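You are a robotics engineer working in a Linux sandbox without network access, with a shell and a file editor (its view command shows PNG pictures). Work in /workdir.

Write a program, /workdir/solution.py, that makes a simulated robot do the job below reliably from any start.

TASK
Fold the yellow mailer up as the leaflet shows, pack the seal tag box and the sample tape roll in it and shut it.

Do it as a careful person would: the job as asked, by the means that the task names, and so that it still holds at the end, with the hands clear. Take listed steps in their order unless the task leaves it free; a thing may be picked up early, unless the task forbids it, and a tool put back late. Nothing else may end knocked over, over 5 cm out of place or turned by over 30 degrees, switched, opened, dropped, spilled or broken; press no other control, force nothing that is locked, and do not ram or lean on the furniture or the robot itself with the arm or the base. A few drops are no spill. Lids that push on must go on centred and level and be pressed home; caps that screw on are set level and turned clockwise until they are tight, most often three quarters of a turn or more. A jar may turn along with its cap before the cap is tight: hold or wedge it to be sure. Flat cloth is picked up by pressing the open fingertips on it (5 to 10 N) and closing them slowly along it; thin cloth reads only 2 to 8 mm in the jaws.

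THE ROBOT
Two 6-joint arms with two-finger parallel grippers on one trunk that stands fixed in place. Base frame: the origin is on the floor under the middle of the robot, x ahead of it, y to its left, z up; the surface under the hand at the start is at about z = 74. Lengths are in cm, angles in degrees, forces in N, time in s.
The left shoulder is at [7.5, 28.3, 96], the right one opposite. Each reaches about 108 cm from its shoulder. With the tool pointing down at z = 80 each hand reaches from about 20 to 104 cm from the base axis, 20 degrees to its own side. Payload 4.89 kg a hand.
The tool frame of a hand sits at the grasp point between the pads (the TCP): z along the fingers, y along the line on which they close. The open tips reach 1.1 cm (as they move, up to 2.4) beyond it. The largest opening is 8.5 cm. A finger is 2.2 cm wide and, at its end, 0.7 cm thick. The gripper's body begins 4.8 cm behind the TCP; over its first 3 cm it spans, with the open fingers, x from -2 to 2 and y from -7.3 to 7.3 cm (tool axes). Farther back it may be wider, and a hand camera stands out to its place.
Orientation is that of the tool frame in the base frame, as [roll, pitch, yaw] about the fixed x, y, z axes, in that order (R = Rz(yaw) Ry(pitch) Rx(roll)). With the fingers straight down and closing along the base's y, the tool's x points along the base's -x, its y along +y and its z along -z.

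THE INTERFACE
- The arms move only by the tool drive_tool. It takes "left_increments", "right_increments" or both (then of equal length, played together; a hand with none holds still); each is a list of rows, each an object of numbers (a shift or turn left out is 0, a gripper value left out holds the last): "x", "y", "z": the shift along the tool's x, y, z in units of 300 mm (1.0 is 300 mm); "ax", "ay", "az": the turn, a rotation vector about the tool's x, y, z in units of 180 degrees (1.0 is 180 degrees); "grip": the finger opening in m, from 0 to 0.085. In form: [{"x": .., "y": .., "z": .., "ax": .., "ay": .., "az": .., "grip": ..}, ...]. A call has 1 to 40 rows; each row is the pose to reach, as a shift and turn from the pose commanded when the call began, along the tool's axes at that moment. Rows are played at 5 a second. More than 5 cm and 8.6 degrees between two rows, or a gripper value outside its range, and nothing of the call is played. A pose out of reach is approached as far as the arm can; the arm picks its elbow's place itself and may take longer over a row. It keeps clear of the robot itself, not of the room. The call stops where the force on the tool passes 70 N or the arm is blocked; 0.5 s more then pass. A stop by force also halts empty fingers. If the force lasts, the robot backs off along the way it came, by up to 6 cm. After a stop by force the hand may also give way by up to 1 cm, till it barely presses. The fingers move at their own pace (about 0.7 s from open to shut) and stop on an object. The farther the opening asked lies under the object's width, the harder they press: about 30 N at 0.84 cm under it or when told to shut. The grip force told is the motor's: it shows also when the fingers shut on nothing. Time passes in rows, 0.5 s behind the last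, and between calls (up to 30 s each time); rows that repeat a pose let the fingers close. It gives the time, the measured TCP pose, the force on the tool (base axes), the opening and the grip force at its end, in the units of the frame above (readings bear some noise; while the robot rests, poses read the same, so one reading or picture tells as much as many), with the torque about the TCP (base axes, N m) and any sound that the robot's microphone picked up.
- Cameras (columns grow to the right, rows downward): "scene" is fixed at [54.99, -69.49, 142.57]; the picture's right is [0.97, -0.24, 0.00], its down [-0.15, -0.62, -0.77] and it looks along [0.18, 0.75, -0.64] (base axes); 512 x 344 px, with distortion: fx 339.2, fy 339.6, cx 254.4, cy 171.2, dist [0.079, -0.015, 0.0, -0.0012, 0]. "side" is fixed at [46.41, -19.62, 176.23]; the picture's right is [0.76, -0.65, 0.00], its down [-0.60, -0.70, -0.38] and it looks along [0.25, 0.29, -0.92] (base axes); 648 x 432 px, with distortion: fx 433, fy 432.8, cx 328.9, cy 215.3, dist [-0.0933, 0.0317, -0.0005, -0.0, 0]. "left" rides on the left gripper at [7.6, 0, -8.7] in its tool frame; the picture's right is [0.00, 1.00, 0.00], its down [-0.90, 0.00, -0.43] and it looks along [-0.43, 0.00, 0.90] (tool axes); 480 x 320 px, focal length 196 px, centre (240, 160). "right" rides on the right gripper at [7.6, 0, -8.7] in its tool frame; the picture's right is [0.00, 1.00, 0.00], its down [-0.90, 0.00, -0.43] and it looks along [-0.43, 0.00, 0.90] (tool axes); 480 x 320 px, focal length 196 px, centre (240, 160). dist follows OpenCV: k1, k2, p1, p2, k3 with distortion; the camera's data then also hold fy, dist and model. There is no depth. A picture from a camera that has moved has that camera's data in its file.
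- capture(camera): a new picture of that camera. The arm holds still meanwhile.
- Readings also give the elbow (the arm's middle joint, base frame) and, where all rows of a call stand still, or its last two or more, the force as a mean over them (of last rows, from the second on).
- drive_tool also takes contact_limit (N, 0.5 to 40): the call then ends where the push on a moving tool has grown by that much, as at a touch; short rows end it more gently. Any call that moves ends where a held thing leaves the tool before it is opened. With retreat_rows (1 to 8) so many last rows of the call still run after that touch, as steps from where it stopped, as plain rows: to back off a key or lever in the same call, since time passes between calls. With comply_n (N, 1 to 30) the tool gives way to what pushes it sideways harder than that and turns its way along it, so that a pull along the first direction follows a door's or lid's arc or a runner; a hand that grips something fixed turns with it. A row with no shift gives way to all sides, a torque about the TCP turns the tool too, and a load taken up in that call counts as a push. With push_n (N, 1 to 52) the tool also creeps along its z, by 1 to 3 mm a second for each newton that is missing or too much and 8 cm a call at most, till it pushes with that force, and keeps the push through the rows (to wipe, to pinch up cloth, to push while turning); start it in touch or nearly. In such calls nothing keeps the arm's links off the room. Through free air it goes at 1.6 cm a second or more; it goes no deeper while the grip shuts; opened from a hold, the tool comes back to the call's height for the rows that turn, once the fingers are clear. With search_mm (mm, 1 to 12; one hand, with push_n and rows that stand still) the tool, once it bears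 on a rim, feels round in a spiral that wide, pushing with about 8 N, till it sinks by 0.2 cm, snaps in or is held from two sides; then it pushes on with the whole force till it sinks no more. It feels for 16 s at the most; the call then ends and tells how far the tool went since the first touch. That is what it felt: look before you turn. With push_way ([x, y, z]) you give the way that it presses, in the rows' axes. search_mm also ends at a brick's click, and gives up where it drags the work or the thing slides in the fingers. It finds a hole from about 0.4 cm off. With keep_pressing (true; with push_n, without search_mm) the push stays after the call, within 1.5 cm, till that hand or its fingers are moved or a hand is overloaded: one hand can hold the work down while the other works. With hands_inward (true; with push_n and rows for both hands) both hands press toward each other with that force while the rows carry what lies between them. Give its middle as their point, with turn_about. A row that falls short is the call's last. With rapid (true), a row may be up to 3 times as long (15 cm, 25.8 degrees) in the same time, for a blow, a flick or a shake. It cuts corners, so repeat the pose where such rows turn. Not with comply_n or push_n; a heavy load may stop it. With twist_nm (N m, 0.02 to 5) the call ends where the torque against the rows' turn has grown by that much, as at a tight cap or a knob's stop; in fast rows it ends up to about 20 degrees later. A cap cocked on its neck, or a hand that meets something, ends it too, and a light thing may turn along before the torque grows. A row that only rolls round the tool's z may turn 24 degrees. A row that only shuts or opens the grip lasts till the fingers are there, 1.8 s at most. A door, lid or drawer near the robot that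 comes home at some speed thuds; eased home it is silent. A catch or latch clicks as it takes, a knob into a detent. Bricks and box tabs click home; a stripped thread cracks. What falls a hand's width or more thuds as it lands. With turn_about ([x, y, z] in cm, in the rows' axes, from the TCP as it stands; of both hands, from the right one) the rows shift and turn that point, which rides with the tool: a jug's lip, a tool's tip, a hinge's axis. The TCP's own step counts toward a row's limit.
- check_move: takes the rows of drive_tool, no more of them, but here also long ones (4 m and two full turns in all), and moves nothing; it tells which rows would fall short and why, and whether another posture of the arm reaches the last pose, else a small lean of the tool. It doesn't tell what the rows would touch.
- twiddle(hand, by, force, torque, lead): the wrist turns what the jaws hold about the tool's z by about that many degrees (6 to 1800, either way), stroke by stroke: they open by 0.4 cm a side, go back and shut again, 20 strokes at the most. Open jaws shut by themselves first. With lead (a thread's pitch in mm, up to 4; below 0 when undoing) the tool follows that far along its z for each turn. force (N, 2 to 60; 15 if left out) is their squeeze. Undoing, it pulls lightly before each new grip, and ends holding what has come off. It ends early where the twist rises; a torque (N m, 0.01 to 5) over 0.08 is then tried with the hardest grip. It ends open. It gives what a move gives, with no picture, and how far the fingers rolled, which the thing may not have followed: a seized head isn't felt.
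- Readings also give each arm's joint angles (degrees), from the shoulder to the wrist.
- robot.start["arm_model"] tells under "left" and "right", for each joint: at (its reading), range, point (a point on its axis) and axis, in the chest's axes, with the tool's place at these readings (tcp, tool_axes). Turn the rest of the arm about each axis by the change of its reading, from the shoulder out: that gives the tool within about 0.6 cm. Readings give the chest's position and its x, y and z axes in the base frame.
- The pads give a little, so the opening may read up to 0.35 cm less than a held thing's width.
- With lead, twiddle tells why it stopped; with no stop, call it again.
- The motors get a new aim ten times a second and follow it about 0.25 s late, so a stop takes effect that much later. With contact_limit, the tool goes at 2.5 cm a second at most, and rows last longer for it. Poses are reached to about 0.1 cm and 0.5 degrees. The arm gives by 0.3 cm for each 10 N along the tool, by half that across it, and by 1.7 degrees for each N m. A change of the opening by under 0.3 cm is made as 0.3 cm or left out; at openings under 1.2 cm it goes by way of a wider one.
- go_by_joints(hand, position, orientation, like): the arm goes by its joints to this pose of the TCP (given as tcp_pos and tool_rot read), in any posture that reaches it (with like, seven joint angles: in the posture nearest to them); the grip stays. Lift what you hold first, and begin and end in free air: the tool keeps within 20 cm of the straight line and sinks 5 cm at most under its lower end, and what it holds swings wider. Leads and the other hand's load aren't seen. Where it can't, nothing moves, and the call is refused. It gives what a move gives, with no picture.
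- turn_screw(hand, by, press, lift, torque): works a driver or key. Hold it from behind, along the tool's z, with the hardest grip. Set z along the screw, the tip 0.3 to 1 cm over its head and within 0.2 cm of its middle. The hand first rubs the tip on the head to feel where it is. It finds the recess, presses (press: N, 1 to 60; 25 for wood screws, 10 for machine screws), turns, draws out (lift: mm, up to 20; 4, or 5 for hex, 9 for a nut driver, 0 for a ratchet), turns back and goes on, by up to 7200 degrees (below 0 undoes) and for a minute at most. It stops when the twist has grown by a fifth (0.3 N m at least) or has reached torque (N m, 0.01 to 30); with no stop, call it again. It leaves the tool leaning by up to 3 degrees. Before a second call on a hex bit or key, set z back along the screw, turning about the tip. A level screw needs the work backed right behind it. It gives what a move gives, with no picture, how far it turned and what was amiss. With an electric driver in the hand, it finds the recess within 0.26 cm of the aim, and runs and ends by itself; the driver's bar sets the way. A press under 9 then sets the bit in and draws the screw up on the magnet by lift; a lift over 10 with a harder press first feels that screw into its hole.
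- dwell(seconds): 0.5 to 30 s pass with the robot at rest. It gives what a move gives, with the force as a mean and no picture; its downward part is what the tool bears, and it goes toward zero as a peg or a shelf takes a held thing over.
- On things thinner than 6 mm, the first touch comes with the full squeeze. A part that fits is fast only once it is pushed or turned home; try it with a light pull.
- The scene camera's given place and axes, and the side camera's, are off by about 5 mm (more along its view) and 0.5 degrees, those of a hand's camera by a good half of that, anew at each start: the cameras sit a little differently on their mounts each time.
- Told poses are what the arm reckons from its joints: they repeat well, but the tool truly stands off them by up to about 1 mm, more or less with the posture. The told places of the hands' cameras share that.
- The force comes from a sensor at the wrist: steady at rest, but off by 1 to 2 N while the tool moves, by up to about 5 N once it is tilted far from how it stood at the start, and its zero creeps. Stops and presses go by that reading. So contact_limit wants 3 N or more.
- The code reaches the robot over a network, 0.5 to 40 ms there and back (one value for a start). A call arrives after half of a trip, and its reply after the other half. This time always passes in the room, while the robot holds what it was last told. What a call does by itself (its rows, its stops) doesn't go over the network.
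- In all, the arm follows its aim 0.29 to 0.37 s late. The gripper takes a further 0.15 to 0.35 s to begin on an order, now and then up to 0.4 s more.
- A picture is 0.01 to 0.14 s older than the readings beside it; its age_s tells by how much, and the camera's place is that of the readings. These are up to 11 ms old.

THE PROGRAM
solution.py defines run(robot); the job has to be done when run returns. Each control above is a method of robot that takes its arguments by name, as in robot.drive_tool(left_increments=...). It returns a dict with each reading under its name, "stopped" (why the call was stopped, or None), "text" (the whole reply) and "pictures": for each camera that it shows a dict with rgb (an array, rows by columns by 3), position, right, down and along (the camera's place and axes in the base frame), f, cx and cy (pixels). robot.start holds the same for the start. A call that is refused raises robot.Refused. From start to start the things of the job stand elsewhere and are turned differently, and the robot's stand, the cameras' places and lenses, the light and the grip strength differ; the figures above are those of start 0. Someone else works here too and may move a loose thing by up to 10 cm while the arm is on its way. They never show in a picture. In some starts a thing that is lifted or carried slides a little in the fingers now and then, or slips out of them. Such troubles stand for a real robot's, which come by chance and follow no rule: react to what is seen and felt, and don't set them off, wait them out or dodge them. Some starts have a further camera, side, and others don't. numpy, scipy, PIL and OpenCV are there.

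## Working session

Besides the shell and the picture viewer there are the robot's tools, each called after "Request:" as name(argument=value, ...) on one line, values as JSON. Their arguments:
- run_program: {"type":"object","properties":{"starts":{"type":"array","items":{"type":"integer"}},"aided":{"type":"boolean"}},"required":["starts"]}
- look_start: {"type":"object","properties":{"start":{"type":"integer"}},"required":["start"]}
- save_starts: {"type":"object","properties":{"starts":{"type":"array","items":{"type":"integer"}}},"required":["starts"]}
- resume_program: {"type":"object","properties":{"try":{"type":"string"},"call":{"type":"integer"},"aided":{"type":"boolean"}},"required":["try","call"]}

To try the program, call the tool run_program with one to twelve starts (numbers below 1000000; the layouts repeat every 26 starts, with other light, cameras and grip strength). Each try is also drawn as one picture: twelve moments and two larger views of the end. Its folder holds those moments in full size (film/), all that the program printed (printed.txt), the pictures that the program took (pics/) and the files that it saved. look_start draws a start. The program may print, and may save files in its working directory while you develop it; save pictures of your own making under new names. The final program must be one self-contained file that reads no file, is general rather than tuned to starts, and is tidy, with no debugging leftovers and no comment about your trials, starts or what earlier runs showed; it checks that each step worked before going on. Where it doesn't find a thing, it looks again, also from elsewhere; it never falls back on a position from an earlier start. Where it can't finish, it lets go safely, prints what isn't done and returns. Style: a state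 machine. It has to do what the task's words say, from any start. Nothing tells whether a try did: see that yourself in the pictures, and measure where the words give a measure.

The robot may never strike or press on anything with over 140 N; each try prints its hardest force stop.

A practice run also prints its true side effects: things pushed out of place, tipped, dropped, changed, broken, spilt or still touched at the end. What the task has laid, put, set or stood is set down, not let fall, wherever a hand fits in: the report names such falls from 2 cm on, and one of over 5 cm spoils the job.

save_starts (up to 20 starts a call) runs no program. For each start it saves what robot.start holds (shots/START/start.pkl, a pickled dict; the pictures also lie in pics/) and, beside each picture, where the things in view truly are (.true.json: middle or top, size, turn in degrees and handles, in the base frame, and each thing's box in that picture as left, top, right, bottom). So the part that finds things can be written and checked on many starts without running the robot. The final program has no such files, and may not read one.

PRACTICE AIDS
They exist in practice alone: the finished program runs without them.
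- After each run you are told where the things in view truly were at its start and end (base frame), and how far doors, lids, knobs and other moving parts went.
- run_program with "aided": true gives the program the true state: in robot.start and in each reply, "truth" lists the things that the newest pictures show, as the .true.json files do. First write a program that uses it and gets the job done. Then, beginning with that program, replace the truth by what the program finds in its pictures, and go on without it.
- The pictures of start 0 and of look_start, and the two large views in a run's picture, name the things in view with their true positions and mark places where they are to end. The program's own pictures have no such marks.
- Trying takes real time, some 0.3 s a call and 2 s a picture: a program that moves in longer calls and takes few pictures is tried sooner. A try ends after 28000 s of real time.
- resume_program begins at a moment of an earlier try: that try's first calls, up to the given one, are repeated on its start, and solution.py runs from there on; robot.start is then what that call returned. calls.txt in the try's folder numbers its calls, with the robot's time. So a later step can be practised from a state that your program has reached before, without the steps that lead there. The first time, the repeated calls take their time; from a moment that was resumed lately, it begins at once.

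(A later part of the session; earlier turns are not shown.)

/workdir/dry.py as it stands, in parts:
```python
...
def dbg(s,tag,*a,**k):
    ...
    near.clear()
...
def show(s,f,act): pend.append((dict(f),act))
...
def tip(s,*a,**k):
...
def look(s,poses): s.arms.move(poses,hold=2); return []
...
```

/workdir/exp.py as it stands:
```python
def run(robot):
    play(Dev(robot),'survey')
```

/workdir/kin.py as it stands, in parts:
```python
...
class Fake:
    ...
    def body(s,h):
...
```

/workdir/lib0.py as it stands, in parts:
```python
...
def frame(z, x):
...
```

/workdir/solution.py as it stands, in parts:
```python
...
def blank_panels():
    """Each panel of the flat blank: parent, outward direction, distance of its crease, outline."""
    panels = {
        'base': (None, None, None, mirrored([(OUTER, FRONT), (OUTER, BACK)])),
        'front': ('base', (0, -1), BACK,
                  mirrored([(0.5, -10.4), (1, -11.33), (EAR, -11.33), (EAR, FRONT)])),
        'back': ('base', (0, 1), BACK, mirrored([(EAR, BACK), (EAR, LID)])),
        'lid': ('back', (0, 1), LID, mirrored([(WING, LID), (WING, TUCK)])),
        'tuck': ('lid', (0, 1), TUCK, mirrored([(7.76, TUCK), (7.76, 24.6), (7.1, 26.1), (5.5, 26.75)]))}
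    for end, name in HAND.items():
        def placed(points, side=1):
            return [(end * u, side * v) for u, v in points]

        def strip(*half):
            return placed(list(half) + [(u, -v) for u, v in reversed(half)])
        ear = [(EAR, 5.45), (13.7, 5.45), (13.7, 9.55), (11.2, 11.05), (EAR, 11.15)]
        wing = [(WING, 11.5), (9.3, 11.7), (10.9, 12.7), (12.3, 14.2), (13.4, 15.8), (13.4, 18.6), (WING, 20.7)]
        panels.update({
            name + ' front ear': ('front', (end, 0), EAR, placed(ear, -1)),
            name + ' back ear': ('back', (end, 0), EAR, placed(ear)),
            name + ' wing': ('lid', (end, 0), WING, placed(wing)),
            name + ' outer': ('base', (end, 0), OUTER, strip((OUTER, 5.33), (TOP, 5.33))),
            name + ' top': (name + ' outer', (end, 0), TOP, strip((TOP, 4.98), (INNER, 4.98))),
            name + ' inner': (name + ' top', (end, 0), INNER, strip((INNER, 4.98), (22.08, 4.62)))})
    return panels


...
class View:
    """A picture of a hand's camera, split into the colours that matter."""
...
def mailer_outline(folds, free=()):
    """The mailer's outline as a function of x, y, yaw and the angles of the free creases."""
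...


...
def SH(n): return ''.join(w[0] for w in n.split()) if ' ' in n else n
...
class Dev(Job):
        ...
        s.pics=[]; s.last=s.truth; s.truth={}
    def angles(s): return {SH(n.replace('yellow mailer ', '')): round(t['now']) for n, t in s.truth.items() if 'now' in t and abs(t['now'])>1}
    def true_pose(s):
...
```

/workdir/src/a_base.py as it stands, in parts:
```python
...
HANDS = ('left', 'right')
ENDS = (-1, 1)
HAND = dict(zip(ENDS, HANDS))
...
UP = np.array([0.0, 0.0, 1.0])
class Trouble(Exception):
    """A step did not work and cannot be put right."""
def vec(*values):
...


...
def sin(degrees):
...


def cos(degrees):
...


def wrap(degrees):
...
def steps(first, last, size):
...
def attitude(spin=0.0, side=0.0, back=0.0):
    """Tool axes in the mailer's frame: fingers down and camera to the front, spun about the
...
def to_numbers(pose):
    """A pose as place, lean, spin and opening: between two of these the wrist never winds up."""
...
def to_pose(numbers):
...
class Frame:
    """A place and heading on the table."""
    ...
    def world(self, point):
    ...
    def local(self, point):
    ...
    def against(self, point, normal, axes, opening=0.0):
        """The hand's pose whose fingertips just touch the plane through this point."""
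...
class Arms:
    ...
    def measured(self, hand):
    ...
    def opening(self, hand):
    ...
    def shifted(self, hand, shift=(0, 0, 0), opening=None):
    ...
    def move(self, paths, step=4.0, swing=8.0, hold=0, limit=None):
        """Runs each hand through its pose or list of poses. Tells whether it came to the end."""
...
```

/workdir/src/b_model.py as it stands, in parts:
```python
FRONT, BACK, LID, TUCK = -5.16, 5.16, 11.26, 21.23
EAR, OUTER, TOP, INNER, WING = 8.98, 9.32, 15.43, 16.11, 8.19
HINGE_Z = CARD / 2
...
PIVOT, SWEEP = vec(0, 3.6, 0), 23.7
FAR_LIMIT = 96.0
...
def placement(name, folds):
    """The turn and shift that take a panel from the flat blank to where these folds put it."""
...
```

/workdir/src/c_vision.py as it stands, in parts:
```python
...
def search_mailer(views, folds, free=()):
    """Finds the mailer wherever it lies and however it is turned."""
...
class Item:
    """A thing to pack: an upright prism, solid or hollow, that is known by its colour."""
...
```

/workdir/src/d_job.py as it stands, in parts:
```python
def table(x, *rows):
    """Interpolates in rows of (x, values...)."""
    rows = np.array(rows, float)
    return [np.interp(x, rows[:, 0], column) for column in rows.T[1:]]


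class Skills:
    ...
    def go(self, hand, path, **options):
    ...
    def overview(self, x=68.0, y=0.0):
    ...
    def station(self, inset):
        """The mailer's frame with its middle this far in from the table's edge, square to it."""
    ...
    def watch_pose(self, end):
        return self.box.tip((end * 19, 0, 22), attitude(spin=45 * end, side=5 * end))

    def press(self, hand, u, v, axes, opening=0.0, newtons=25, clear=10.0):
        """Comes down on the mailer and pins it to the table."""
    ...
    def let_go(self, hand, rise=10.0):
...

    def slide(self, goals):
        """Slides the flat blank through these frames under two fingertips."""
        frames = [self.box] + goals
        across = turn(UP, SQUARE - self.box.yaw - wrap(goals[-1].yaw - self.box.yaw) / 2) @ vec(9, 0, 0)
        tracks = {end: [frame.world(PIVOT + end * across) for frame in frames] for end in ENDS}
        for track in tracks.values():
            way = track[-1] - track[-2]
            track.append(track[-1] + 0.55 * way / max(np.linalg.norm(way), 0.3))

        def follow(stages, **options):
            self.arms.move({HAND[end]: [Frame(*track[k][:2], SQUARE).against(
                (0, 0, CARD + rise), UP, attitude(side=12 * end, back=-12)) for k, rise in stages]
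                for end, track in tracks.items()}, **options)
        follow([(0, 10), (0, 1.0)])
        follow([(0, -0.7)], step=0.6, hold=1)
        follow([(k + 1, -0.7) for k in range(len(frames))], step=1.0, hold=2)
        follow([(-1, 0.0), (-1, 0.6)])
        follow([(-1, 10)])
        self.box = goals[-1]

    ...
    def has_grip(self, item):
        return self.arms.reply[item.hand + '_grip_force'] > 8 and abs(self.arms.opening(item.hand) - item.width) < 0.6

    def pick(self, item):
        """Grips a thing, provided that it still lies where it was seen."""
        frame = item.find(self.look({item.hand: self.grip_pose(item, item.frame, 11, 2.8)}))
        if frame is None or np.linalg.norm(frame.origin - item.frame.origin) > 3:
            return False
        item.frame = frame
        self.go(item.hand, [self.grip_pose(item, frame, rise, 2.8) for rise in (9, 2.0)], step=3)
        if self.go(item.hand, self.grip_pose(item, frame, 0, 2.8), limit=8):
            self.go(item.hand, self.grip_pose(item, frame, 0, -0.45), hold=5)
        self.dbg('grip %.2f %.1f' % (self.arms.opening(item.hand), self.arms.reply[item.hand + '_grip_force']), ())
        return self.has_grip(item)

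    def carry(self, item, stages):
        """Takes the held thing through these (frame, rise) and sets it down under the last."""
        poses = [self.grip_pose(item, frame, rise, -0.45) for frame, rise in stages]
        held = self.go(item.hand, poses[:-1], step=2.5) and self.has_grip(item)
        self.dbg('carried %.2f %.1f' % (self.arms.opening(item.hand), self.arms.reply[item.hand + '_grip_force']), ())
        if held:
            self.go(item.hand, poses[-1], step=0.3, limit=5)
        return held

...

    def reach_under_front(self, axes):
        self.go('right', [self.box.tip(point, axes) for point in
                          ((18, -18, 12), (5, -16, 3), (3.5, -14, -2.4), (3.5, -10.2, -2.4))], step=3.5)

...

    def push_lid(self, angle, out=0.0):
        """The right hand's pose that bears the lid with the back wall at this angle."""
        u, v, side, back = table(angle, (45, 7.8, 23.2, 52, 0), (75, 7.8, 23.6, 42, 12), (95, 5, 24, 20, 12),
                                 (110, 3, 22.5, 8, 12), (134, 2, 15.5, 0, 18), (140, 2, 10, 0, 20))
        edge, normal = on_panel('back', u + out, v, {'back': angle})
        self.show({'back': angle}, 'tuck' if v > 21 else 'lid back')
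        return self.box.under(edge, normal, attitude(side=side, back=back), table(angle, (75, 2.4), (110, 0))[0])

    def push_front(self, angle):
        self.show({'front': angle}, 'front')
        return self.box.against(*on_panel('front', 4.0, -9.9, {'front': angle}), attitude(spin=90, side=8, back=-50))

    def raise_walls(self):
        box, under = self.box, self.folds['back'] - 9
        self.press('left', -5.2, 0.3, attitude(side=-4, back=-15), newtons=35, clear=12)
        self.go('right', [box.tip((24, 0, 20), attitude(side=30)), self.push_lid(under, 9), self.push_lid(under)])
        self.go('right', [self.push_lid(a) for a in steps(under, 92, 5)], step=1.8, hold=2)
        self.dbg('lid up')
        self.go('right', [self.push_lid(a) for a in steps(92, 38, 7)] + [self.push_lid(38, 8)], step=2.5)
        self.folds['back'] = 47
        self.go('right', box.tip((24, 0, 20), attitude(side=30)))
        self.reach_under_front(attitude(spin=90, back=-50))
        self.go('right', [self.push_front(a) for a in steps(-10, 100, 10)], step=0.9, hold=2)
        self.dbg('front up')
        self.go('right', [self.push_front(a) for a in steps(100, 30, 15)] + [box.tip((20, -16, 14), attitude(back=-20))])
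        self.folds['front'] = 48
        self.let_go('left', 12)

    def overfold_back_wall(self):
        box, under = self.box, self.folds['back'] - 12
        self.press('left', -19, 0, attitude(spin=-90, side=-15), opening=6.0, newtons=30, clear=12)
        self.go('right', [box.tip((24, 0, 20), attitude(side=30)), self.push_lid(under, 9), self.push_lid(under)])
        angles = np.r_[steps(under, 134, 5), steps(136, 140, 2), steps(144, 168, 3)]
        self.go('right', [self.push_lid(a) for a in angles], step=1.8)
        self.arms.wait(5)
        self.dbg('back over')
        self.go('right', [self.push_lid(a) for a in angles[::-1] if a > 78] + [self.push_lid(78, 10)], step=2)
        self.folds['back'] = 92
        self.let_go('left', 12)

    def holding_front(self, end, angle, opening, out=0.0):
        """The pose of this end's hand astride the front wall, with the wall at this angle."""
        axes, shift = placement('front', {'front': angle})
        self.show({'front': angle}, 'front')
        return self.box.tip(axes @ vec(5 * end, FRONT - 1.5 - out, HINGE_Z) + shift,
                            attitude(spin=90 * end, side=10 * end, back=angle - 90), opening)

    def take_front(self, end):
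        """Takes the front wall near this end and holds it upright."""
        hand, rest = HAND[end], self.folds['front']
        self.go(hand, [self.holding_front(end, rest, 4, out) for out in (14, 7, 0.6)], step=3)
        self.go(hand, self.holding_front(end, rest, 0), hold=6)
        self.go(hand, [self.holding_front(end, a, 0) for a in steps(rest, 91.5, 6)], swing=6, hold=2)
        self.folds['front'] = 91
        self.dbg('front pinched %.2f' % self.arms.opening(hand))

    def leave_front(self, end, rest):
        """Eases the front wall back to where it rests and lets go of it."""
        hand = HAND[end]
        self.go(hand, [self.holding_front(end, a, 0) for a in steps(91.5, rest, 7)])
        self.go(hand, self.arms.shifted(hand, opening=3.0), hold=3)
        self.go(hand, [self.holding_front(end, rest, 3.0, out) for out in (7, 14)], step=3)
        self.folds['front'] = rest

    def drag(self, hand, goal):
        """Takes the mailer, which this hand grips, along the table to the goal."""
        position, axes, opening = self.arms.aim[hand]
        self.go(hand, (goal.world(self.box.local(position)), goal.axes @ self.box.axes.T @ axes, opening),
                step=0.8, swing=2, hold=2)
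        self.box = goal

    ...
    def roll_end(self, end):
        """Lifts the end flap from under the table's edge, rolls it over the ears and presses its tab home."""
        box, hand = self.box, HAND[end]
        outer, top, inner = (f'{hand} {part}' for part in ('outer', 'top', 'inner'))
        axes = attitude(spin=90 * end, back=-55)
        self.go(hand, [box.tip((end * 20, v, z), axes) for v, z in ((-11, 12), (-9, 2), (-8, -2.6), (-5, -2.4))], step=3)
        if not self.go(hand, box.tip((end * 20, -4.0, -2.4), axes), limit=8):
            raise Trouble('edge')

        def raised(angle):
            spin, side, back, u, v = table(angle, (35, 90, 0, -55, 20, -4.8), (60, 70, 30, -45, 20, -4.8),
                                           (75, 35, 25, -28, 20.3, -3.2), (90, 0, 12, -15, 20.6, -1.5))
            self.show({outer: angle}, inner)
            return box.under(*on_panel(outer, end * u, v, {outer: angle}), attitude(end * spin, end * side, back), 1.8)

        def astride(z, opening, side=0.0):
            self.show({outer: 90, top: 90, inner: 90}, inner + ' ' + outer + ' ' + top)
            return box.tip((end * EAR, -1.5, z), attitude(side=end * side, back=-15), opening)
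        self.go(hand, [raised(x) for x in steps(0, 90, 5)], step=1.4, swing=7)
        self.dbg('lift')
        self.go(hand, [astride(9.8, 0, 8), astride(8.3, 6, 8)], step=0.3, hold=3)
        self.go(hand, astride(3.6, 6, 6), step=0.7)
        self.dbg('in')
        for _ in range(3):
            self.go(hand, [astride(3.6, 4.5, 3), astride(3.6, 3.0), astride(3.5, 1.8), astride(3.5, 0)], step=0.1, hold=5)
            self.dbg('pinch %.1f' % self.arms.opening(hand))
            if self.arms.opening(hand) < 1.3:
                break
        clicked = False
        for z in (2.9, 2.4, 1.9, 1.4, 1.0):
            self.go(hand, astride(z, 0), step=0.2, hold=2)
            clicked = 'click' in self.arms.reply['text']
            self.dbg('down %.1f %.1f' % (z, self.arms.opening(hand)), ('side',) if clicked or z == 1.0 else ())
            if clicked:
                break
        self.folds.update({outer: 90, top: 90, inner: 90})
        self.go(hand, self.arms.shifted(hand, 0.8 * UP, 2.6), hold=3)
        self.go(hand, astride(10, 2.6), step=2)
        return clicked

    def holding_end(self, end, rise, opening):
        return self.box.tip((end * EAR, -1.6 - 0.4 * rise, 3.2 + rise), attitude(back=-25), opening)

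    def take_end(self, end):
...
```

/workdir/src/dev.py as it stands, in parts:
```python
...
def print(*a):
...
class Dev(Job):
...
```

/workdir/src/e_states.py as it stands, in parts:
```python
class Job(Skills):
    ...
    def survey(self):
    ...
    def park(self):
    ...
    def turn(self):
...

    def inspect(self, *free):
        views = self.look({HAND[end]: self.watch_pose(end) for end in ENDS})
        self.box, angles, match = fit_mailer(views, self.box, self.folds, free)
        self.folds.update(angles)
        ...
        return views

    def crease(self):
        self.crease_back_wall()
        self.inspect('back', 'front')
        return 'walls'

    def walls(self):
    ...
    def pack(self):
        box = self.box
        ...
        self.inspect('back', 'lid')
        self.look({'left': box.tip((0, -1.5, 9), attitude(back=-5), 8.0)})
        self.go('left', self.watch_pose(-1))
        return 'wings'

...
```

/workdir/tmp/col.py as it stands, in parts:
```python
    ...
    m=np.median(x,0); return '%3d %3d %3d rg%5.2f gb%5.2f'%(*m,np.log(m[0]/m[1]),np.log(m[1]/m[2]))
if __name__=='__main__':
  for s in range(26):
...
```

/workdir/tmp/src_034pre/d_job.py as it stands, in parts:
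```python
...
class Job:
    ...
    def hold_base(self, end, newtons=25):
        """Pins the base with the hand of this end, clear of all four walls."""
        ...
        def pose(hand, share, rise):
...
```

View /workdir/runs/034_start4/film.png

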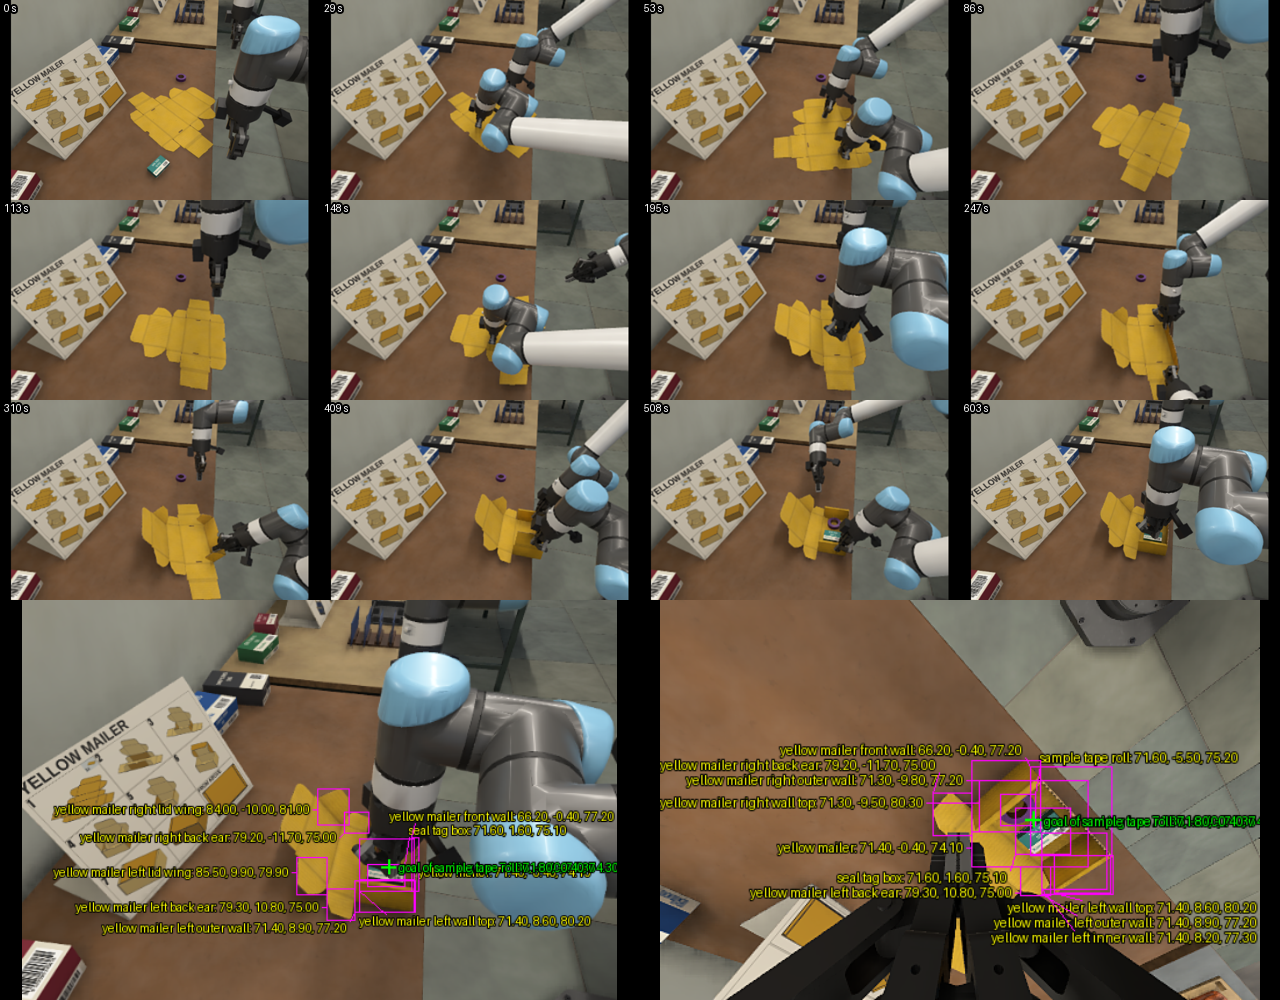

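```bash
cd /workdir; cat > lg <<'E'
#!/bin/bash
grep -v -e 'stops so far' -e 'joints allow' -e 'out of reach, appr' runs/$1/log.txt | sed -e 's/ L \[/ L[/; s/\. / /g; s/\.\]/]/g; s/  */ /g; s/stopped in //; s/; the commanded pose is now the measured one//; s/(the readings.*//' | cut -c1-${2:-150}
E
chmod +x lg; ./lg 034_start10 | head -32;  echo; ./lg 034_start19 | head -60; ./lg 034_start4 | grep -A32 '== first_end'
```

```text
== survey t=0
*1 survey 0.98 (77.9 3.8 161.1) d[0.17 0.09] 0.2 edge 53.78 -90.3 | 0.86 (59 -20) [-0.27 -0.19] | 0.96 (61 24) [-0.43 -0.04]
== park t=2
 grip 5.51 17.7 L[-1 -0 -0] R [ 0 -0 1]
 carried 5.51 16.9 L[-0 -1 -1] R [ 0 -0 1]
 grip 4.55 17.6 L[-1 -1 -0] R [0 0 0]
 carried 4.55 17.5 L[ 1 1 -0] R [0 0 0]
== survey t=36
*4 survey 0.98 (77.9 3.9 161.0) d[0.17 0.13] 0.3 edge 53.79 -90.3 | 0.85 (66 -33) [ 0.05 -0.07] | 0.95 (66 35) [-0.4 0.03]
== turn t=38
== survey t=51
*5 survey 0.98 (73.9 4.5 183.9) d[0.26 0.02] 0.3 edge 53.77 -90.3 | 0.83 (66 -33) [ 0.06 -0.09] | 0.95 (66 35) [-0.41 0.06]
== turn t=53
== survey t=65
*6 survey 0.98 (71.8 3.9 -158.7) d[ 0.26 -0.07] 0.3 edge 53.79 -90.3 | 0.86 (66 -33) [ 0.09 -0.09] | 0.94 (66 35) [-0.26 -0.25]
== turn t=68
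== survey t=81
*7 survey 0.97 (62.0 2.8 -121.7) d[ 0.19 -0.22] 0.1 edge 53.79 -90.2 | 0.85 (66 -33) [ 0.08 -0.09] | 0.94 (66 35) [-0.23 -0.24]
== turn t=84
== survey t=98
*8 survey 0.97 (60.0 0.7 -98.2) d[ 0.14 -0.27] 0.2 edge 53.79 -90.3 | 0.84 (66 -33) [ 0.09 -0.07] | 0.95 (66 35) [-0.23 -0.26]
== turn t=100
== survey t=110
*9 survey 0.97 (60.3 -0.0 -89.2) d[ 0.07 -0.22] 0.2 edge 53.79 -90.3 | 0.89 (66 -33) [ 0.09 -0.05] | 0.97 (66 35) [-0.44 0.06]
== calibrate t=112
*12 calibrated [-0.05 -0.13 -0.67 -0.02 -0.15 0.18] [ 0.04 0.14 -0.37 0.04 0.03 0.37] (60.1 -0.1 -89.1) d[ 0.04 -0.06] 0.0 
== crease t=124
 STOP ASTRAY f reach, approached as far as the arm can: row 32 (row 32: the arm would meet the robot's body; short by 0.6 cm a
*13 inspect 0.97 back=-1 front=0 (60.3 -0.0 -89.1) d[ 0.02 -0.12] 0.3 
== walls t=152
 STOP row 18 (right hand): the force on the tool passed its limit at 232 N 
 STOP row 5 (right hand): the force on the tool passed its limit at 75 N 

== survey t=0
*1 survey 0.97 (78.2 7.7 -102.6) d[-0.29 -0.27] -0.2 edge 58.72 -89.9 | 0.85 (78 -21) [-0.16 -0.01] | 0.91 (68 28) [-0.25 0.13]
== park t=3
 grip 5.57 19.3 L[-1 -0 0] R [0 1 1]
 carried 5.57 19.8 L[-0 -0 0] R [-0 0 -0]
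 grip 4.55 9.6 L[1 1 1] R [ 0 0 -0]
 carried 4.55 10.1 L[ 1 -0 -0] R [ 0 0 -0]
== survey t=35
*4 survey 0.97 (78.3 7.7 -102.4) d[-0.27 -0.28] -0.3 edge 58.70 -90.0 | 0.82 (76 -34) [-0.16 0.03] | 0.90 (71 39) [-0.07 0.63]
== turn t=38
== survey t=52
*5 survey 0.97 (66.4 1.1 -95.2) d[-0.46 -0.33] -0.1 edge 58.72 -90.0 | 0.81 (76 -34) [-0.07 0.06] | 0.90 (71 39) [-0.04 0.54]
== turn t=55
== survey t=65
*6 survey 0.97 (65.1 0.1 -90.3) d[-0.38 -0.29] 0.0 edge 58.70 -90.0 | 0.82 (76 -34) [-0.14 0.02] | 0.90 (71 40) [-0.11 -0.01]
== calibrate t=68
*9 calibrated [ 0.18 0.02 0.21 -0.23 -0.12 -0.13] [-0.09 0.22 -0.56 -0.18 -0.13 -0.11] (64.9 0.5 -90.5) d[ 0.05 -0.11] 0.2 
== crease t=80
*10 inspect 0.87 back=1 front=3 (65.1 0.6 -91.1) d[0.1 0.18] 0.8 t20 fw=1 low=1 
== walls t=109
 STOP row 18 (right hand): the force on the tool passed its limit at 152 N 
 STOP row 5 (right hand): the force on the tool passed its limit at 72 N 
 lid up d[ 0.03 -0.13] 0.6 bw=18 L[ 0 -1 4] R [ 1 -3 4]
 front up d[-0.61 1.25] 12.3 t1 bw=31 fw=76 L[1 2 4] R [ 2 0 -1]
*11 inspect 0.97 back=31 front=39 (66.5 1.3 -78.7) d[ 0.11 -0.06] 0.1 lfe=1 rlw=8 
== overfold t=148
 back over d[ 0.12 -0.07] 0.0 bw=161 fw=39 lbe=-72 rbe=-72 rlw=8 L[ 0 -3 29] R [-0 -2 14]
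 STOP row 3 (left hand): the held thing left the tool
*12 inspect 0.96 back=94 front=38 (66.5 1.2 -78.8) d[-0.02 -0.09] -0.2 lbe=-38 lfe=1 rbe=-38 rlw=8 
== ears t=185
 STOP row 19 (right hand): the force on the tool passed its limit at 70 N 
 front pinched 0.33 d[-0.09 0.51] 0.0 bw=94 fw=90 rbe=-38 L[ 1 -0 0] R [-1 3 14]
 ear over d[-0.05 0.24] 0.7 bw=85 lbe=144 L[2 0 2] R [ 2 -1 15]
 ear over d[0.01 0.37] -0.4 lbe=79 lfe=165 L[1 2 2] R [ 2 -0 14]
*13 inspect 0.96 back=95 front=53 (67.0 1.3 -79.1) d[-0.02 0.05] 0.1 lbe=79 lfe=92 rbe=-38 rlw=8 
 front pinched 0.29 d[ 0.01 -0.11] -0.2 lfe=92 L[ 0 -0 2] R [-0 -0 -0]
 ear over d[-0.06 -0.06] 0.2 bw=80 rbe=142 L[-1 0 2] R [ 0 -1 -0]
 ear over d[ 0 -0.15] -0.4 rbe=78 rfe=151 L[-1 -1 1] R [-1 -1 1]
*14 inspect 0.97 back=93 front=51 (67.0 1.3 -79.2) d[-0 -0.05] 0.2 lbe=79 lfe=92 rbe=78 rfe=83 rlw=8 
== first_end t=280
 front pinched 0.33 d[ 0.07 -0.15] -0.4 rfe=83 L[ 1 -0 2] R [ 0 -0 0]
 back pushed d[ 0.08 -0.08] -0.1 t1 bw=93 lid=5 L[-0 -1 2] R [-0 -0 0]
 back free d[ 0.1 -0.02] 0.1 lid=1 L[-0 1 2] R [0 0 0]
 lift d[0.04 0.01] 0.4 bw=85 rbe=89 rfe=89 riw=4 row=89 rwt=5 L[-1 -0 2] R [ 1 0 -0]
 in d[ 0.06 -0.01] 0.4 riw=37 rwt=96 L[0 0 1] R [-0 0 2]
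 pinch 1.9 d[ 0.22 -0.03] 0.0 riw=69 rwt=93 L[3 0 2] R [-3 1 0]
 pinch 1.7 d[ 0.2 -0.03] 0.0 riw=82 rwt=85 L[4 0 2] R [-3 1 1]
 pinch 1.4 d[ 0.1 -0.03] 0.0 riw=97 rwt=74 L[ 1 -0 2] R [0 2 0]
 down 2.9 1.4 L[ 1 -1 0] R [ 1 -1 14]
 down 2.4 1.4 L[1 0 0] R [ 2 -3 25]
 down 1.9 1.4 L[ 1 -0 0] R [ 2 -4 34]
 down 1.4 1.4 L[ 1 -1 0] R [ 2 -2 33]
 # heard: click
 down 1.0 1.0 d[ 0.08 -0.07] 0.0 bw=88 rwt=83 L[-1 1 -0] R [ 6 -2 28]
*15 inspect 0.95 back=93 front=90 (60.9 0.0 -90.1) d[ 0.1 -0.15] 0.7 lbe=78 lfe=92 rbe=89 rfe=89 riw=96 rlw=8 row=90 rwt=83 
== second_end t=356
 lift d[-0.05 -0.04] -0.0 liw=4 low=89 lwt=4 L[ 1 -0 -0] R [ 1 1 -0]
 in d[-0.11 -0.11] 0.3 lbe=89 liw=33 lwt=98 L[1 0 3] R [ 0 0 -0]
 pinch 1.9 d[-0.21 -0.11] 0.3 lfe=89 liw=67 lwt=95 L[4 0 0] R [-3 1 -1]
 pinch 1.8 d[-0.18 -0.06] -0.0 liw=79 lwt=87 L[4 0 1] R [-3 1 -1]
== first_end t=317
 front pinched 0.29 d[-0.08 0.02] -0.0 rfe=83 L[ 1 -0 1] R [ 0 1 -0]
 back pushed d[-0.12 0.06] 0.3 L[ 1 -0 1] R [ 0 1 -1]
 back free d[-0.12 0.06] 0.3 L[1 0 1] R [-0 1 0]
 lift d[-0.16 0.08] 0.7 rfe=89 riw=4 row=87 rwt=5 L[ 0 -0 1] R [ 1 1 -1]
 in d[-0.14 0.06] 0.4 riw=33 row=89 rwt=99 L[ 1 -1 1] R [0 2 2]
 pinch 1.8 d[0.1 0.08] 0.1 riw=73 rwt=91 L[ 8 1 -0] R [-6 -1 2]
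 pinch 0.9 d[-0.06 0.06] -0.3 riw=110 rwt=70 L[ 4 -0 0] R [-2 0 2]
 down 2.9 0.9 L[3 0 0] R [-2 -2 14]
 down 2.4 0.9 L[ 4 1 -0] R [-0 -6 25]
 OFF right 1.7 
 # heard: click
 down 1.9 1.0 d[-0.08 0.06] 0.3 riw=98 rwt=82 L[ 4 2 -1] R [ 1 -8 33]
*18 inspect 0.90 back=93 front=90 (65.8 0.1 -90.0) d[-0.07 -0.04] 0.0 lbe=1 lfe=89 rfe=89 riw=97 rlw=54 row=90 rwt=82 
== second_end t=388
 lift d[ 0.04 -0.02] -0.5 liw=4 low=88 lwt=4 L[ 0 0 -1] R [ 1 1 -0]
 in d[-0 -0.04] -0.2 liw=33 lwt=99 L[ 2 -0 2] R [-0 2 -0]
 pinch 1.8 d[-0.14 -0.04] -0.3 liw=73 lwt=90 L[ 5 -0 0] R [-3 1 -1]
 pinch 0.9 d[ 0.02 -0.06] -0.2 liw=110 lwt=71 L[-0 1 -0] R [ 2 1 -1]
 down 2.9 0.9 L[-1 -3 12] R [ 2 2 -0]
 down 2.4 0.9 L[-2 -5 23] R [ 3 1 -0]
 down 1.9 1.0 L[-3 -7 32] R [ 3 2 -0]
 OFF left 1.8 
 # heard: click
 down 1.4 1.0 d[ 0.14 -0.02] -0.5 liw=87 lwt=93 L[-2 -5 36] R [4 3 0]
*19 inspect 0.88 back=93 lid=0 (71.6 -0.1 -90.4) d[-0.07 -0.15] 0.4 lbe=1 lfe=89 liw=86 low=90 lwt=93 rfe=89 riw=97 rlw=54 row=90 rwt=82 
== pack t=445
 grip 5.48 19.3 L[ 0 -0 -1] R [1 1 0]
 carried 5.48 18.4 L[ 0 -0 -2] R [-0 0 -0]
 packed d[ 0.09 -0.12] 0.7 str[5.13 0.18 1.2 ] stb[-35.1 4.41 0.8 ] L[ 1 0 -1] R [ 0 -0 -1]
 grip 4.51 12.2 L[1 0 0] R [ 0 0 -1]
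 carried 4.51 11.9 L[ 1 0 -0] R [ 0 1 -0]
 packed d[ 0.09 -0.12] 0.7 str[5.13 0.18 1.2 ] stb[-1.97 0.13 1.1 ] L[ 2 -0 -1] R [-0 0 -0]
```

```bash
cd /workdir
cat > tmp/lk.py <<'E'
import sys,pickle,numpy as np,cv2
sys.path[:0]=['/workdir']
import solution as S
LONG={'bw':'back','fw':'front','lid':'lid','tf':'tuck'}
for h in S.HANDS:
    c=h[0]; LONG.update({c+'be':h+' back ear',c+'fe':h+' front ear',c+'lw':h+' wing',c+'ow':h+' outer',c+'wt':h+' top',c+'iw':h+' inner'})
def load(run,k):
    d=pickle.load(open('/workdir/runs/%s/look%02d.pkl'%(run,k),'rb'))
    d['views']=[S.View(h,p,d['mount'][h],aim) for h,p,aim in d['pics']]
    d['real']={LONG[S.SH(n.replace('yellow mailer ',''))]:t['now'] for n,t in d['truth'].items() if 'now' in t}
    return d
def draw(d,frame=None,folds=None,crop=None,sc=1):
    out=[]
    for v,(h,p,aim) in zip(d['views'],d['pics']):
        im=np.asarray(p['rgb'])[:,:,::-1].copy(); im=cv2.resize(im,None,fx=sc,fy=sc,interpolation=cv2.INTER_CUBIC)
        if frame:
            for q in S.mailer_outline(folds)([frame.x,frame.y,frame.yaw],v): cv2.polylines(im,[((q+.5)*sc-.5).round().astype(np.int32)],True,(255,0,0),1)
        out.append(im)
    return np.hstack(out)
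if __name__=='__main__':
    rows=[draw(load(a.split(':')[0],int(a.split(':')[1]))) for a in sys.argv[1:]]
    w=max(r.shape[1] for r in rows); cv2.imwrite('/workdir/tmp/a.png',np.vstack([np.pad(r,((0,0),(0,w-r.shape[1]),(0,0))) for r in rows]))
E
python3 tmp/lk.py 034_start19:12 034_start19:14 034_start4:22; ./lg 034_start19 | sed -n '61,75p'; grep -n "robot's body" runs/034_start10/log.txt | cut -c1-400
```

```text
 pinch 1.5 d[-0.11 -0.09] 0.3 liw=92 lwt=78 L[2 1 2] R [-1 -0 -0]
 down 2.9 1.5 L[ 2 -2 12] R [-0 0 -0]
 down 2.4 1.5 L[ 1 -4 23] R [-0 0 -0]
 down 1.9 1.4 L[-0 -5 33] R [-0 1 -0]
 down 1.4 1.5 L[ 0 -3 35] R [-0 0 -0]
 down 1.0 1.5 d[-0.07 -0.09] -0.3 liw=99 lwt=73 L[ 0 -4 34] R [-0 0 -1]
*16 inspect 0.87 back=97 lid=3 (66.6 0.1 -90.0) d[ 0.02 -0.15] 0.3 lbe=85 lfe=89 liw=57 low=50 lwt=54 rbe=89 riw=96 rlw=8 row=90 rwt=83 
== pack t=418
 grip 5.57 19.5 L[1 0 0] R [0 0 1]
 carried 5.57 20.2 L[0 1 1] R [ 0 0 -0]
 packed d[ 0.09 -0.15] 0.3 lbe=85 liw=57 low=50 lwt=54 str[ 5.16 -0.22 1.2 ] stb[-39.44 4.01 0.8 ] L[ 1 0 -0] R [-0 -1 -0]
 grip 4.16 0.1 L[ 1 -0 1] R [1 0 0]
 packed d[ 0.09 -0.15] 0.3 str[ 5.16 -0.22 1.2 ] stb[-40.34 12.71 0.8 ] L[-0 1 0] R [-0 0 -0]
*19 inspect 0.78 back=97 lid=4 (66.6 0.0 -89.7) d[ 0.04 -0.14] 0.0 lbe=85 liw=57 low=50 lwt=54 rbe=89 rfe=89 riw=96 rlw=8 row=90 rwt=83 
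== wings t=463
28:   STOP ASTRAY f reach, approached as far as the arm can: row 32 (row 32: the arm would meet the robot's body; short by 0.6 cm a
29:   # right hand out of reach, approached as far as the arm can: row 32 (row 32: the arm would meet the robot's body; short by 0.6 cm and 0.0 degrees)
39:   STOP ASTRAY  can: row 25 (row 25: the arm would meet the robot's body; short by 0.5 cm and 0.0 degrees)
41:   # right hand out of reach, approached as far as the arm can: row 25 (row 25: the arm would meet the robot's body; short by 0.5 cm and 0.0 degrees)
62:   STOP ASTRAY the arm can: row 14 (row 14: the arm would meet the robot's body; short by 1.4 cm and 4.0 degrees)
64:   # right hand out of reach, approached as far as the arm can: row 14 (row 14: the arm would meet the robot's body; short by 1.4 cm and 4.0 degrees)
94:   # left hand out of reach, approached as far as the arm can: row 15 (row 15: the arm would meet the robot's body; short by 1.6 cm and 0.0 degrees)
100:   # left hand out of reach, approached as far as the arm can: row 1 (row 1: the arm would meet the robot's body; short by 3.3 cm and 0.0 degrees)
106:   # left hand out of reach, approached as far as the arm can: row 1 (row 1: the arm would meet the robot's body; short by 3.3 cm and 0.0 degrees)
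138:   STOP ASTRAY the arm can: row 25 (row 25: the arm would meet the robot's body; short by 2.2 cm and 0.0 degrees)
140:   # right hand out of reach, approached as far as the arm can: row 25 (row 25: the arm would meet the robot's body; short by 2.2 cm and 0.0 degrees)
142:   STOP ASTRAY arm can: row 1 (row 1: the arm would meet the robot's body; short by 3.1 cm and 3.0 degrees)
144:   # right hand out of reach, approached as far as the arm can: row 1 (row 1: the arm would meet the robot's body; short by 3.1 cm and 3.0 degrees)
```

View /workdir/tmp/a.png

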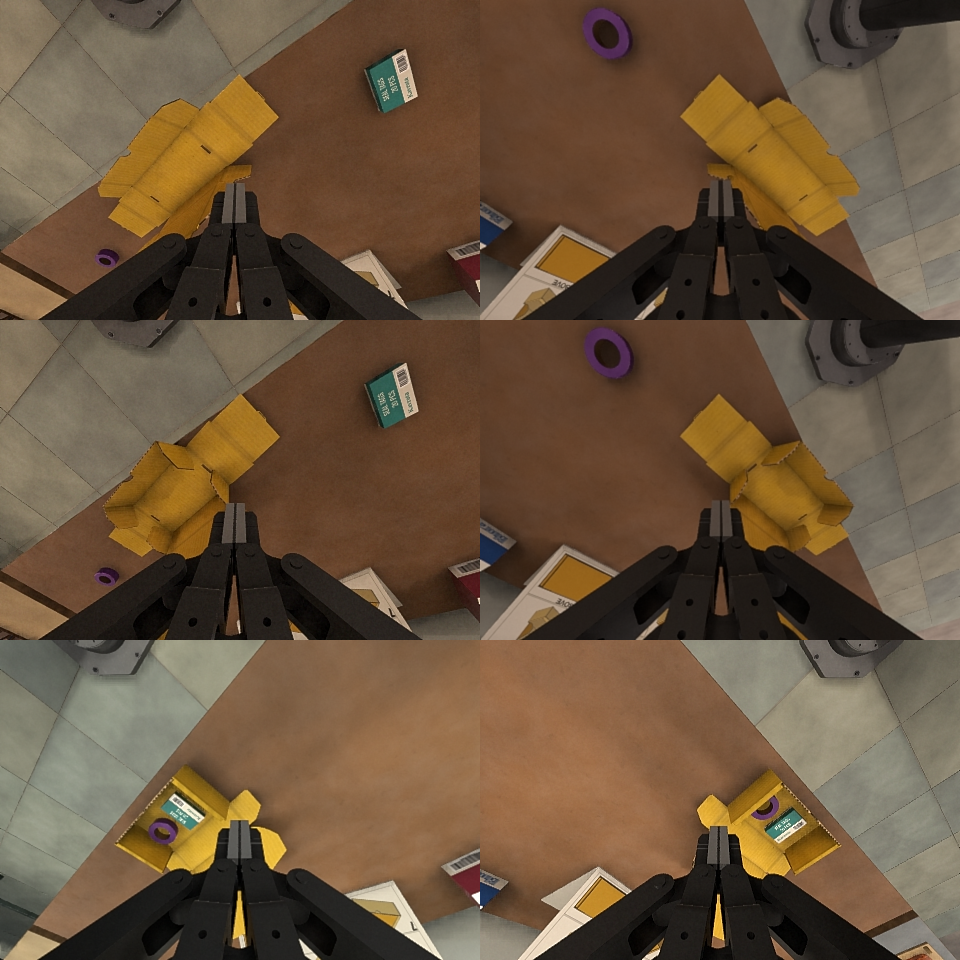

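```bash
cd /workdir; python3 - <<'E'
p='/workdir/src/d_job.py'; s=open(p).read()
def rep(a,b):
    global s
    assert s.count(a)==1,(a,s.count(a)); s=s.replace(a,b)
def between(a,b,new):
    global s
    i=s.index(a); j=s.index(b,i); s=s[:i]+new+s[j:]
rep("def slide(self, goals):","def slide(self, goals, radius=12, depth=-0.7, pace=1.0):")
rep("@ vec(9, 0, 0)","@ vec(radius, 0, 0)")
rep("""        follow([(0, -0.7)], step=0.6, hold=1)
        follow([(k + 1, -0.7) for k in range(len(frames))], step=1.0, hold=2)
""","""        follow([(0, depth)], step=0.6, hold=1)
        self.dbg('pressed', ())
        follow([(k + 1, depth) for k in range(len(frames))], step=pace, hold=2)
        self.dbg('slid %s' % np.round([self.arms.measured(h)[0] - self.arms.aim[h][0] for h in HANDS], 2).tolist(), ())
""")
between("    def reach_under_front","    def push_lid",'''    def reach_under_front(self):
        self.go('right', [self.box.tip(point, FROM_FRONT) for point in
                          ((18, -13, 14), (6, -14, 3), (4, -13.5, -2.4), (4, -10.2, -2.4))], step=3.5)

    def crease_back_wall(self):
        """Pins the back wall and lifts all that lies in front of it, so that the lid will stand off the table."""
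        box = self.box

        def lift(angle):
            along, normal = vec(0, -cos(angle), sin(angle)), vec(0, -sin(angle), -cos(angle))
            return box.against(vec(4, BACK, 0) + 15 * along, normal, FROM_FRONT)
        self.press('left', -3, 9.2, attitude(spin=-90, side=-12, back=8), newtons=20)
        self.reach_under_front()
        self.go('right', [lift(a) for a in steps(0, 62, 5)], step=1.5, hold=3)
        self.dbg('lifted')
        self.go('right', [lift(a) for a in steps(62, 18, 8)], step=2.5)
        self.go('right', [box.tip((6, -14, 4), FROM_FRONT), box.tip((22, -13, 16), FROM_FRONT)])
        self.let_go('left', 14)
        self.folds['back'] = 27

''')
rep("attitude(spin=90, side=8, back=-50))","FROM_FRONT)")
rep("self.reach_under_front(attitude(spin=90, back=-50))","self.reach_under_front()")
rep("[box.tip((20, -16, 14), attitude(back=-20))]","[box.tip((20, -13, 14), attitude(back=-20))]")
rep("def table(x, *rows):","FROM_FRONT = attitude(spin=90, side=25, back=-50)\n\n\ndef table(x, *rows):")
rep("""        self.press('left', -5.2, 0.3, attitude(side=-4, back=-15), newtons=35, clear=12)
""","")
rep("    def raise_walls(self):","""    def hold_base(self):
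        self.press('left', -5.2, 0.3, attitude(side=-4, back=-15), newtons=35, clear=14)

    def raise_walls(self):""")
rep("box, under = self.box, self.folds['back'] - 9","box, under = self.box, max(13, self.folds['back'] - 9)")
rep("box, under = self.box, self.folds['back'] - 12","box, under = self.box, max(13, self.folds['back'] - 12)")
between("    def holding_front","    def drag",'''    def holding_front(self, end, angle, opening, out=0.0):
        """The pose of this end's hand astride the front wall, with the wall at this angle."""
        axes, shift = placement('front', {'front': angle})
        self.show({'front': angle}, 'front')
        return self.box.tip(axes @ vec(5 * end, FRONT - 2.4 - out, HINGE_Z) + shift,
                            attitude(spin=90 * end, side=18 * end, back=angle - 90), opening)

    def take_front(self, end):
        """Takes the front wall near this end and holds it upright."""
        hand, rest = HAND[end], self.folds['front']
        self.go(hand, [self.holding_front(end, angle, 2.6, out) for angle, out in ((80, 11), (rest, 5.5), (rest, 0.1))], step=3)
        self.go(hand, self.holding_front(end, rest, 0), hold=5)
        self.go(hand, [self.holding_front(end, a, 0) for a in steps(rest, 91.5, 6)], swing=6, hold=2)
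        self.folds['front'] = 91
        self.dbg('front pinched %.2f' % self.arms.opening(hand))

    def leave_front(self, end, rest):
        """Eases the front wall back to where it rests and lets go of it."""
        hand = HAND[end]
        self.go(hand, [self.holding_front(end, a, 0) for a in steps(91.5, rest, 7)])
        self.go(hand, self.arms.shifted(hand, opening=2.6), hold=3)
        self.go(hand, [self.holding_front(end, angle, 2.6, out) for angle, out in ((rest, 5.5), (max(rest, 80), 11))], step=3)
        self.folds['front'] = rest

''')
rep("""        axes = attitude(spin=90 * end, back=-55)
        self.go(hand, [box.tip((end * 20, v, z), axes) for v, z in ((-11, 12), (-9, 2), (-8, -2.6), (-5, -2.4))], step=3)""",
"""        axes = attitude(spin=90 * end, side=15 * end, back=-55)
        self.go(hand, [box.tip((end * 20, v, z), axes) for v, z in ((-7, 12), (-7.5, 2), (-7.5, -2.6), (-5, -2.4))], step=3)""")
rep("(35, 90, 0, -55, 20, -4.8)","(35, 90, 15, -55, 20, -4.8)")
rep("            raise Trouble('edge')\n","            pass\n")
between("        def astride(z, opening, side=0.0):","    def holding_end",'''        def astride(z, opening, side=0.0):
            self.show({outer: 90, top: 90, inner: 90}, inner + ' ' + outer + ' ' + top)
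            return box.tip((end * EAR, np.interp(z, (1, 8), (-0.3, -1.5)), z), attitude(side=end * side, back=-15), opening)
        self.go(hand, [raised(x) for x in steps(0, 90, 5)], step=1.4, swing=7)
        self.dbg('lift')
        self.go(hand, [astride(9.8, 0, 8), astride(8.3, 6, 8)], step=0.3, hold=3)
        self.go(hand, [astride(3.6, 6, 6), astride(1.5, 6)], step=0.7)
        self.dbg('in')
        for _ in range(3):
            self.go(hand, [astride(1.5, 4.5), astride(1.6, 3.0), astride(1.8, 1.8, 2), astride(2.0, 0, 5)], step=0.1, hold=5)
            self.dbg('pinch %.1f' % self.arms.opening(hand))
            if self.arms.opening(hand) < 1.2:
                break
        self.go(hand, astride(2.0, 2.6), hold=3)
        self.go(hand, astride(8.0, 2.6), step=2)
        self.go(hand, astride(8.0, 0), hold=3)
        self.dbg('over')
        clicked = False
        for z in (6.9, 6.4, 5.9, 5.4, 5.0):
            self.go(hand, box.tip((end * EAR, 0, z), attitude(back=-5)), step=0.25, hold=2)
            clicked |= 'click' in self.arms.reply['text']
            self.dbg('down %.1f' % z)
        self.folds.update({outer: 90, top: 90, inner: 90})
        self.go(hand, astride(10, 0), step=1)
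        self.dbg('free')
        return clicked

''')
rep("-0.45), hold=5","-0.55), hold=5"); rep("rise, -0.45) for","rise, -0.55) for"); rep("_grip_force'] > 8","_grip_force'] > 5")
rep("return self.box.tip((end * 19, 0, 22), attitude(spin=45 * end, side=5 * end))","return self.box.tip((end * 10, 3, 27), attitude(spin=55 * end, side=14 * end, back=-8))")
open(p,'w').write(s)
p='/workdir/src/e_states.py'; s=open(p).read()
rep("""        self.crease_back_wall()
        self.inspect('back', 'front')
""","""        self.crease_back_wall()
        self.hold_base()
        self.inspect('back', ends=(1,))
""")
rep("def inspect(self, *free):","def inspect(self, *free, ends=ENDS):"); rep("self.watch_pose(end) for end in ENDS})","self.watch_pose(end) for end in ends})")
rep("        self.look({'left': box.tip((0, -1.5, 9), attitude(back=-5), 8.0)})\n        self.go('left', self.watch_pose(-1))\n","")
open(p,'w').write(s)
E
./build.sh; python3 dry.py 17 crease | cut -c1-140 | awk -F'  +' '!seen[$NF]++'; rm -f log.txt
cat > src/x_check.txt <<'E'
class Checker:
    """virtual robot: asks the real one by check_move"""
    def __init__(s,real):
        s.real=real; s.start={k:v for k,v in real.reply.items() if k not in('truth','pictures')}; s.pose=dict(real.aim); s.t=0; s.tag=''; s.n=0
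    def reply(s):
        r={'stopped':None,'text':'','t':s.t}
        for h,(p,R,o) in s.pose.items():
            r[h+'_tcp_pos']=list(p); r[h+'_tool_rot']=list(Rotation.from_matrix(R).as_euler('xyz',degrees=True)); r[h+'_opening']=o; r[h+'_ft_force']=[0,0,0]; r[h+'_grip_force']=0
        return r
    def dwell(s,seconds): return s.reply()
    def drive_tool(s,left_increments=None,right_increments=None,**k):
        for h,rr in (('left',left_increments),('right',right_increments)):
            if not rr: continue
            p,R,o=s.pose[h]
            P=[(p+R@np.array([r['x'],r['y'],r['z']])*30,R@Rotation.from_rotvec(np.pi*np.array([r['ax'],r['ay'],r['az']])).as_matrix(),r['grip']*100) for r in rr]
            s.pose[h]=P[-1]
            if np.linalg.norm(P[-1][0]-p)<2 and len(P)<12: continue
            P=P[::-1][::2][::-1]; a=to_numbers(s.real.aim[h]); b=to_numbers(P[0]); P=[to_pose(a+(b-a)*t) for t in (.25,.5,.75)]+P
            r=s.real.robot.check_move(**{h+'_increments':s.real.rows(h,P)}); t=r['text']; s.n+=1
            if s.n==1: print(t[:300])
            if 'short by' in t:
                import re; m=re.findall(r'row (\d+): ([^;]*); short by ([\d.]+)',t); w=max(m,key=lambda e:float(e[2])); q=P[int(w[0])-1]
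                print('  !',s.job.state,h,len(m),w[1][:30],w[2],s.job.box.local(q[0]+q[1][:,2]*2.4).round(),to_numbers(q)[3:7].round())
        return s.reply()
def check_all(real,edge):
    global fit_mailer
    keep=fit_mailer,Item.find; print('EDGE',edge)
    r=Checker(real); j=Dev(r); r.job=j; j.edge=Frame(edge,0,-90); j.box=j.station(6.5); j.dbg=j.cmp=lambda *a,**k:None
    j.look=lambda poses:(j.arms.move(poses),[])[1]; j.has_grip=lambda it:True
    fit_mailer=lambda v,f,*a,**k:(f,{},1); Item.find=lambda s,*a,**k:s.frame
    for it,y in zip(j.items,(-35,36)): it.frame=Frame(edge+12,y,-90)
    st='crease'
    while st!='done': j.state=st; st=getattr(j,st)()
    fit_mailer,Item.find=keep
E
cat src/x_check.txt > exp.py; cat >> exp.py <<'E'
def run(robot):
    j=Dev(robot); home=Frame(62,0,-90)
    j.arms.move({HAND[e]:home.tip((e*42,0,40),attitude()) for e in ENDS})
    for edge in (52.5,64.5): check_all(j.arms,edge)
    j.survey(); j.park(); j.survey()
    def at(yaw): return Frame(*(vec(FAR_LIMIT - SWEEP, 0, 0) - turn(UP, yaw) @ PIVOT)[:2], yaw)
    def see():
        j.box=search_mailer(j.overview(),{})[0]; j.truth={}
    j.slide([at(j.box.yaw)]); see()
    for kw in (dict(radius=12),dict(radius=12,depth=-1.3),dict(radius=12,depth=-1.3,pace=2.0),dict(radius=9,depth=-1.3),dict(radius=12,depth=-1.8,pace=2.0)):
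        y0=j.box.yaw; j.slide([at(y) for y in steps(y0,y0+55,6)],**kw); see()
        print('TURN',kw,'from %.0f by %.1f'%(y0,wrap(j.box.yaw-y0)),j.box.world(PIVOT)[:2])
E
./build.sh
```

```text
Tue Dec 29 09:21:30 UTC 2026
  -- crease inspect 1.00 Rj3=9.8  
  -- walls lid up  Rbody:tuck=0.0 
  -- walls front up  Rbody:front=0.0 Rbody:tuck=0.0 
  -- first_end pinch 0.0  Rbody:right_top=0.0 Rbody:right_inner=0.0 
  -- first_end down 5.4  Rbody:lid=0.1 Rbody:tuck=0.1 
  -- first_end down 5.0  Rbody:lid=0.1 
  -- second_end pinch 0.0  Lbody:left_top=0.0 Lbody:left_inner=0.0 
  -- second_end down 6.9  Lbody:tuck=0.0 
  -- second_end down 5.4  Lbody:lid=0.1 Lbody:tuck=0.1 
  -- second_end down 5.0  Lbody:lid=0.1 
  -- second_end inspect 1.00  Rbody:lid=0.0 Rbody:tuck=0.1 Rbody:right_wing=0.0 
  -- tuck tuck over hands=2.2 Rbody:tuck=0.0 
  -- tuck inspect 1.00 hands=2.2 Rbody:tuck=0.0 
17 58.2 t=434 
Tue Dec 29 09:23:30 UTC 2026
```

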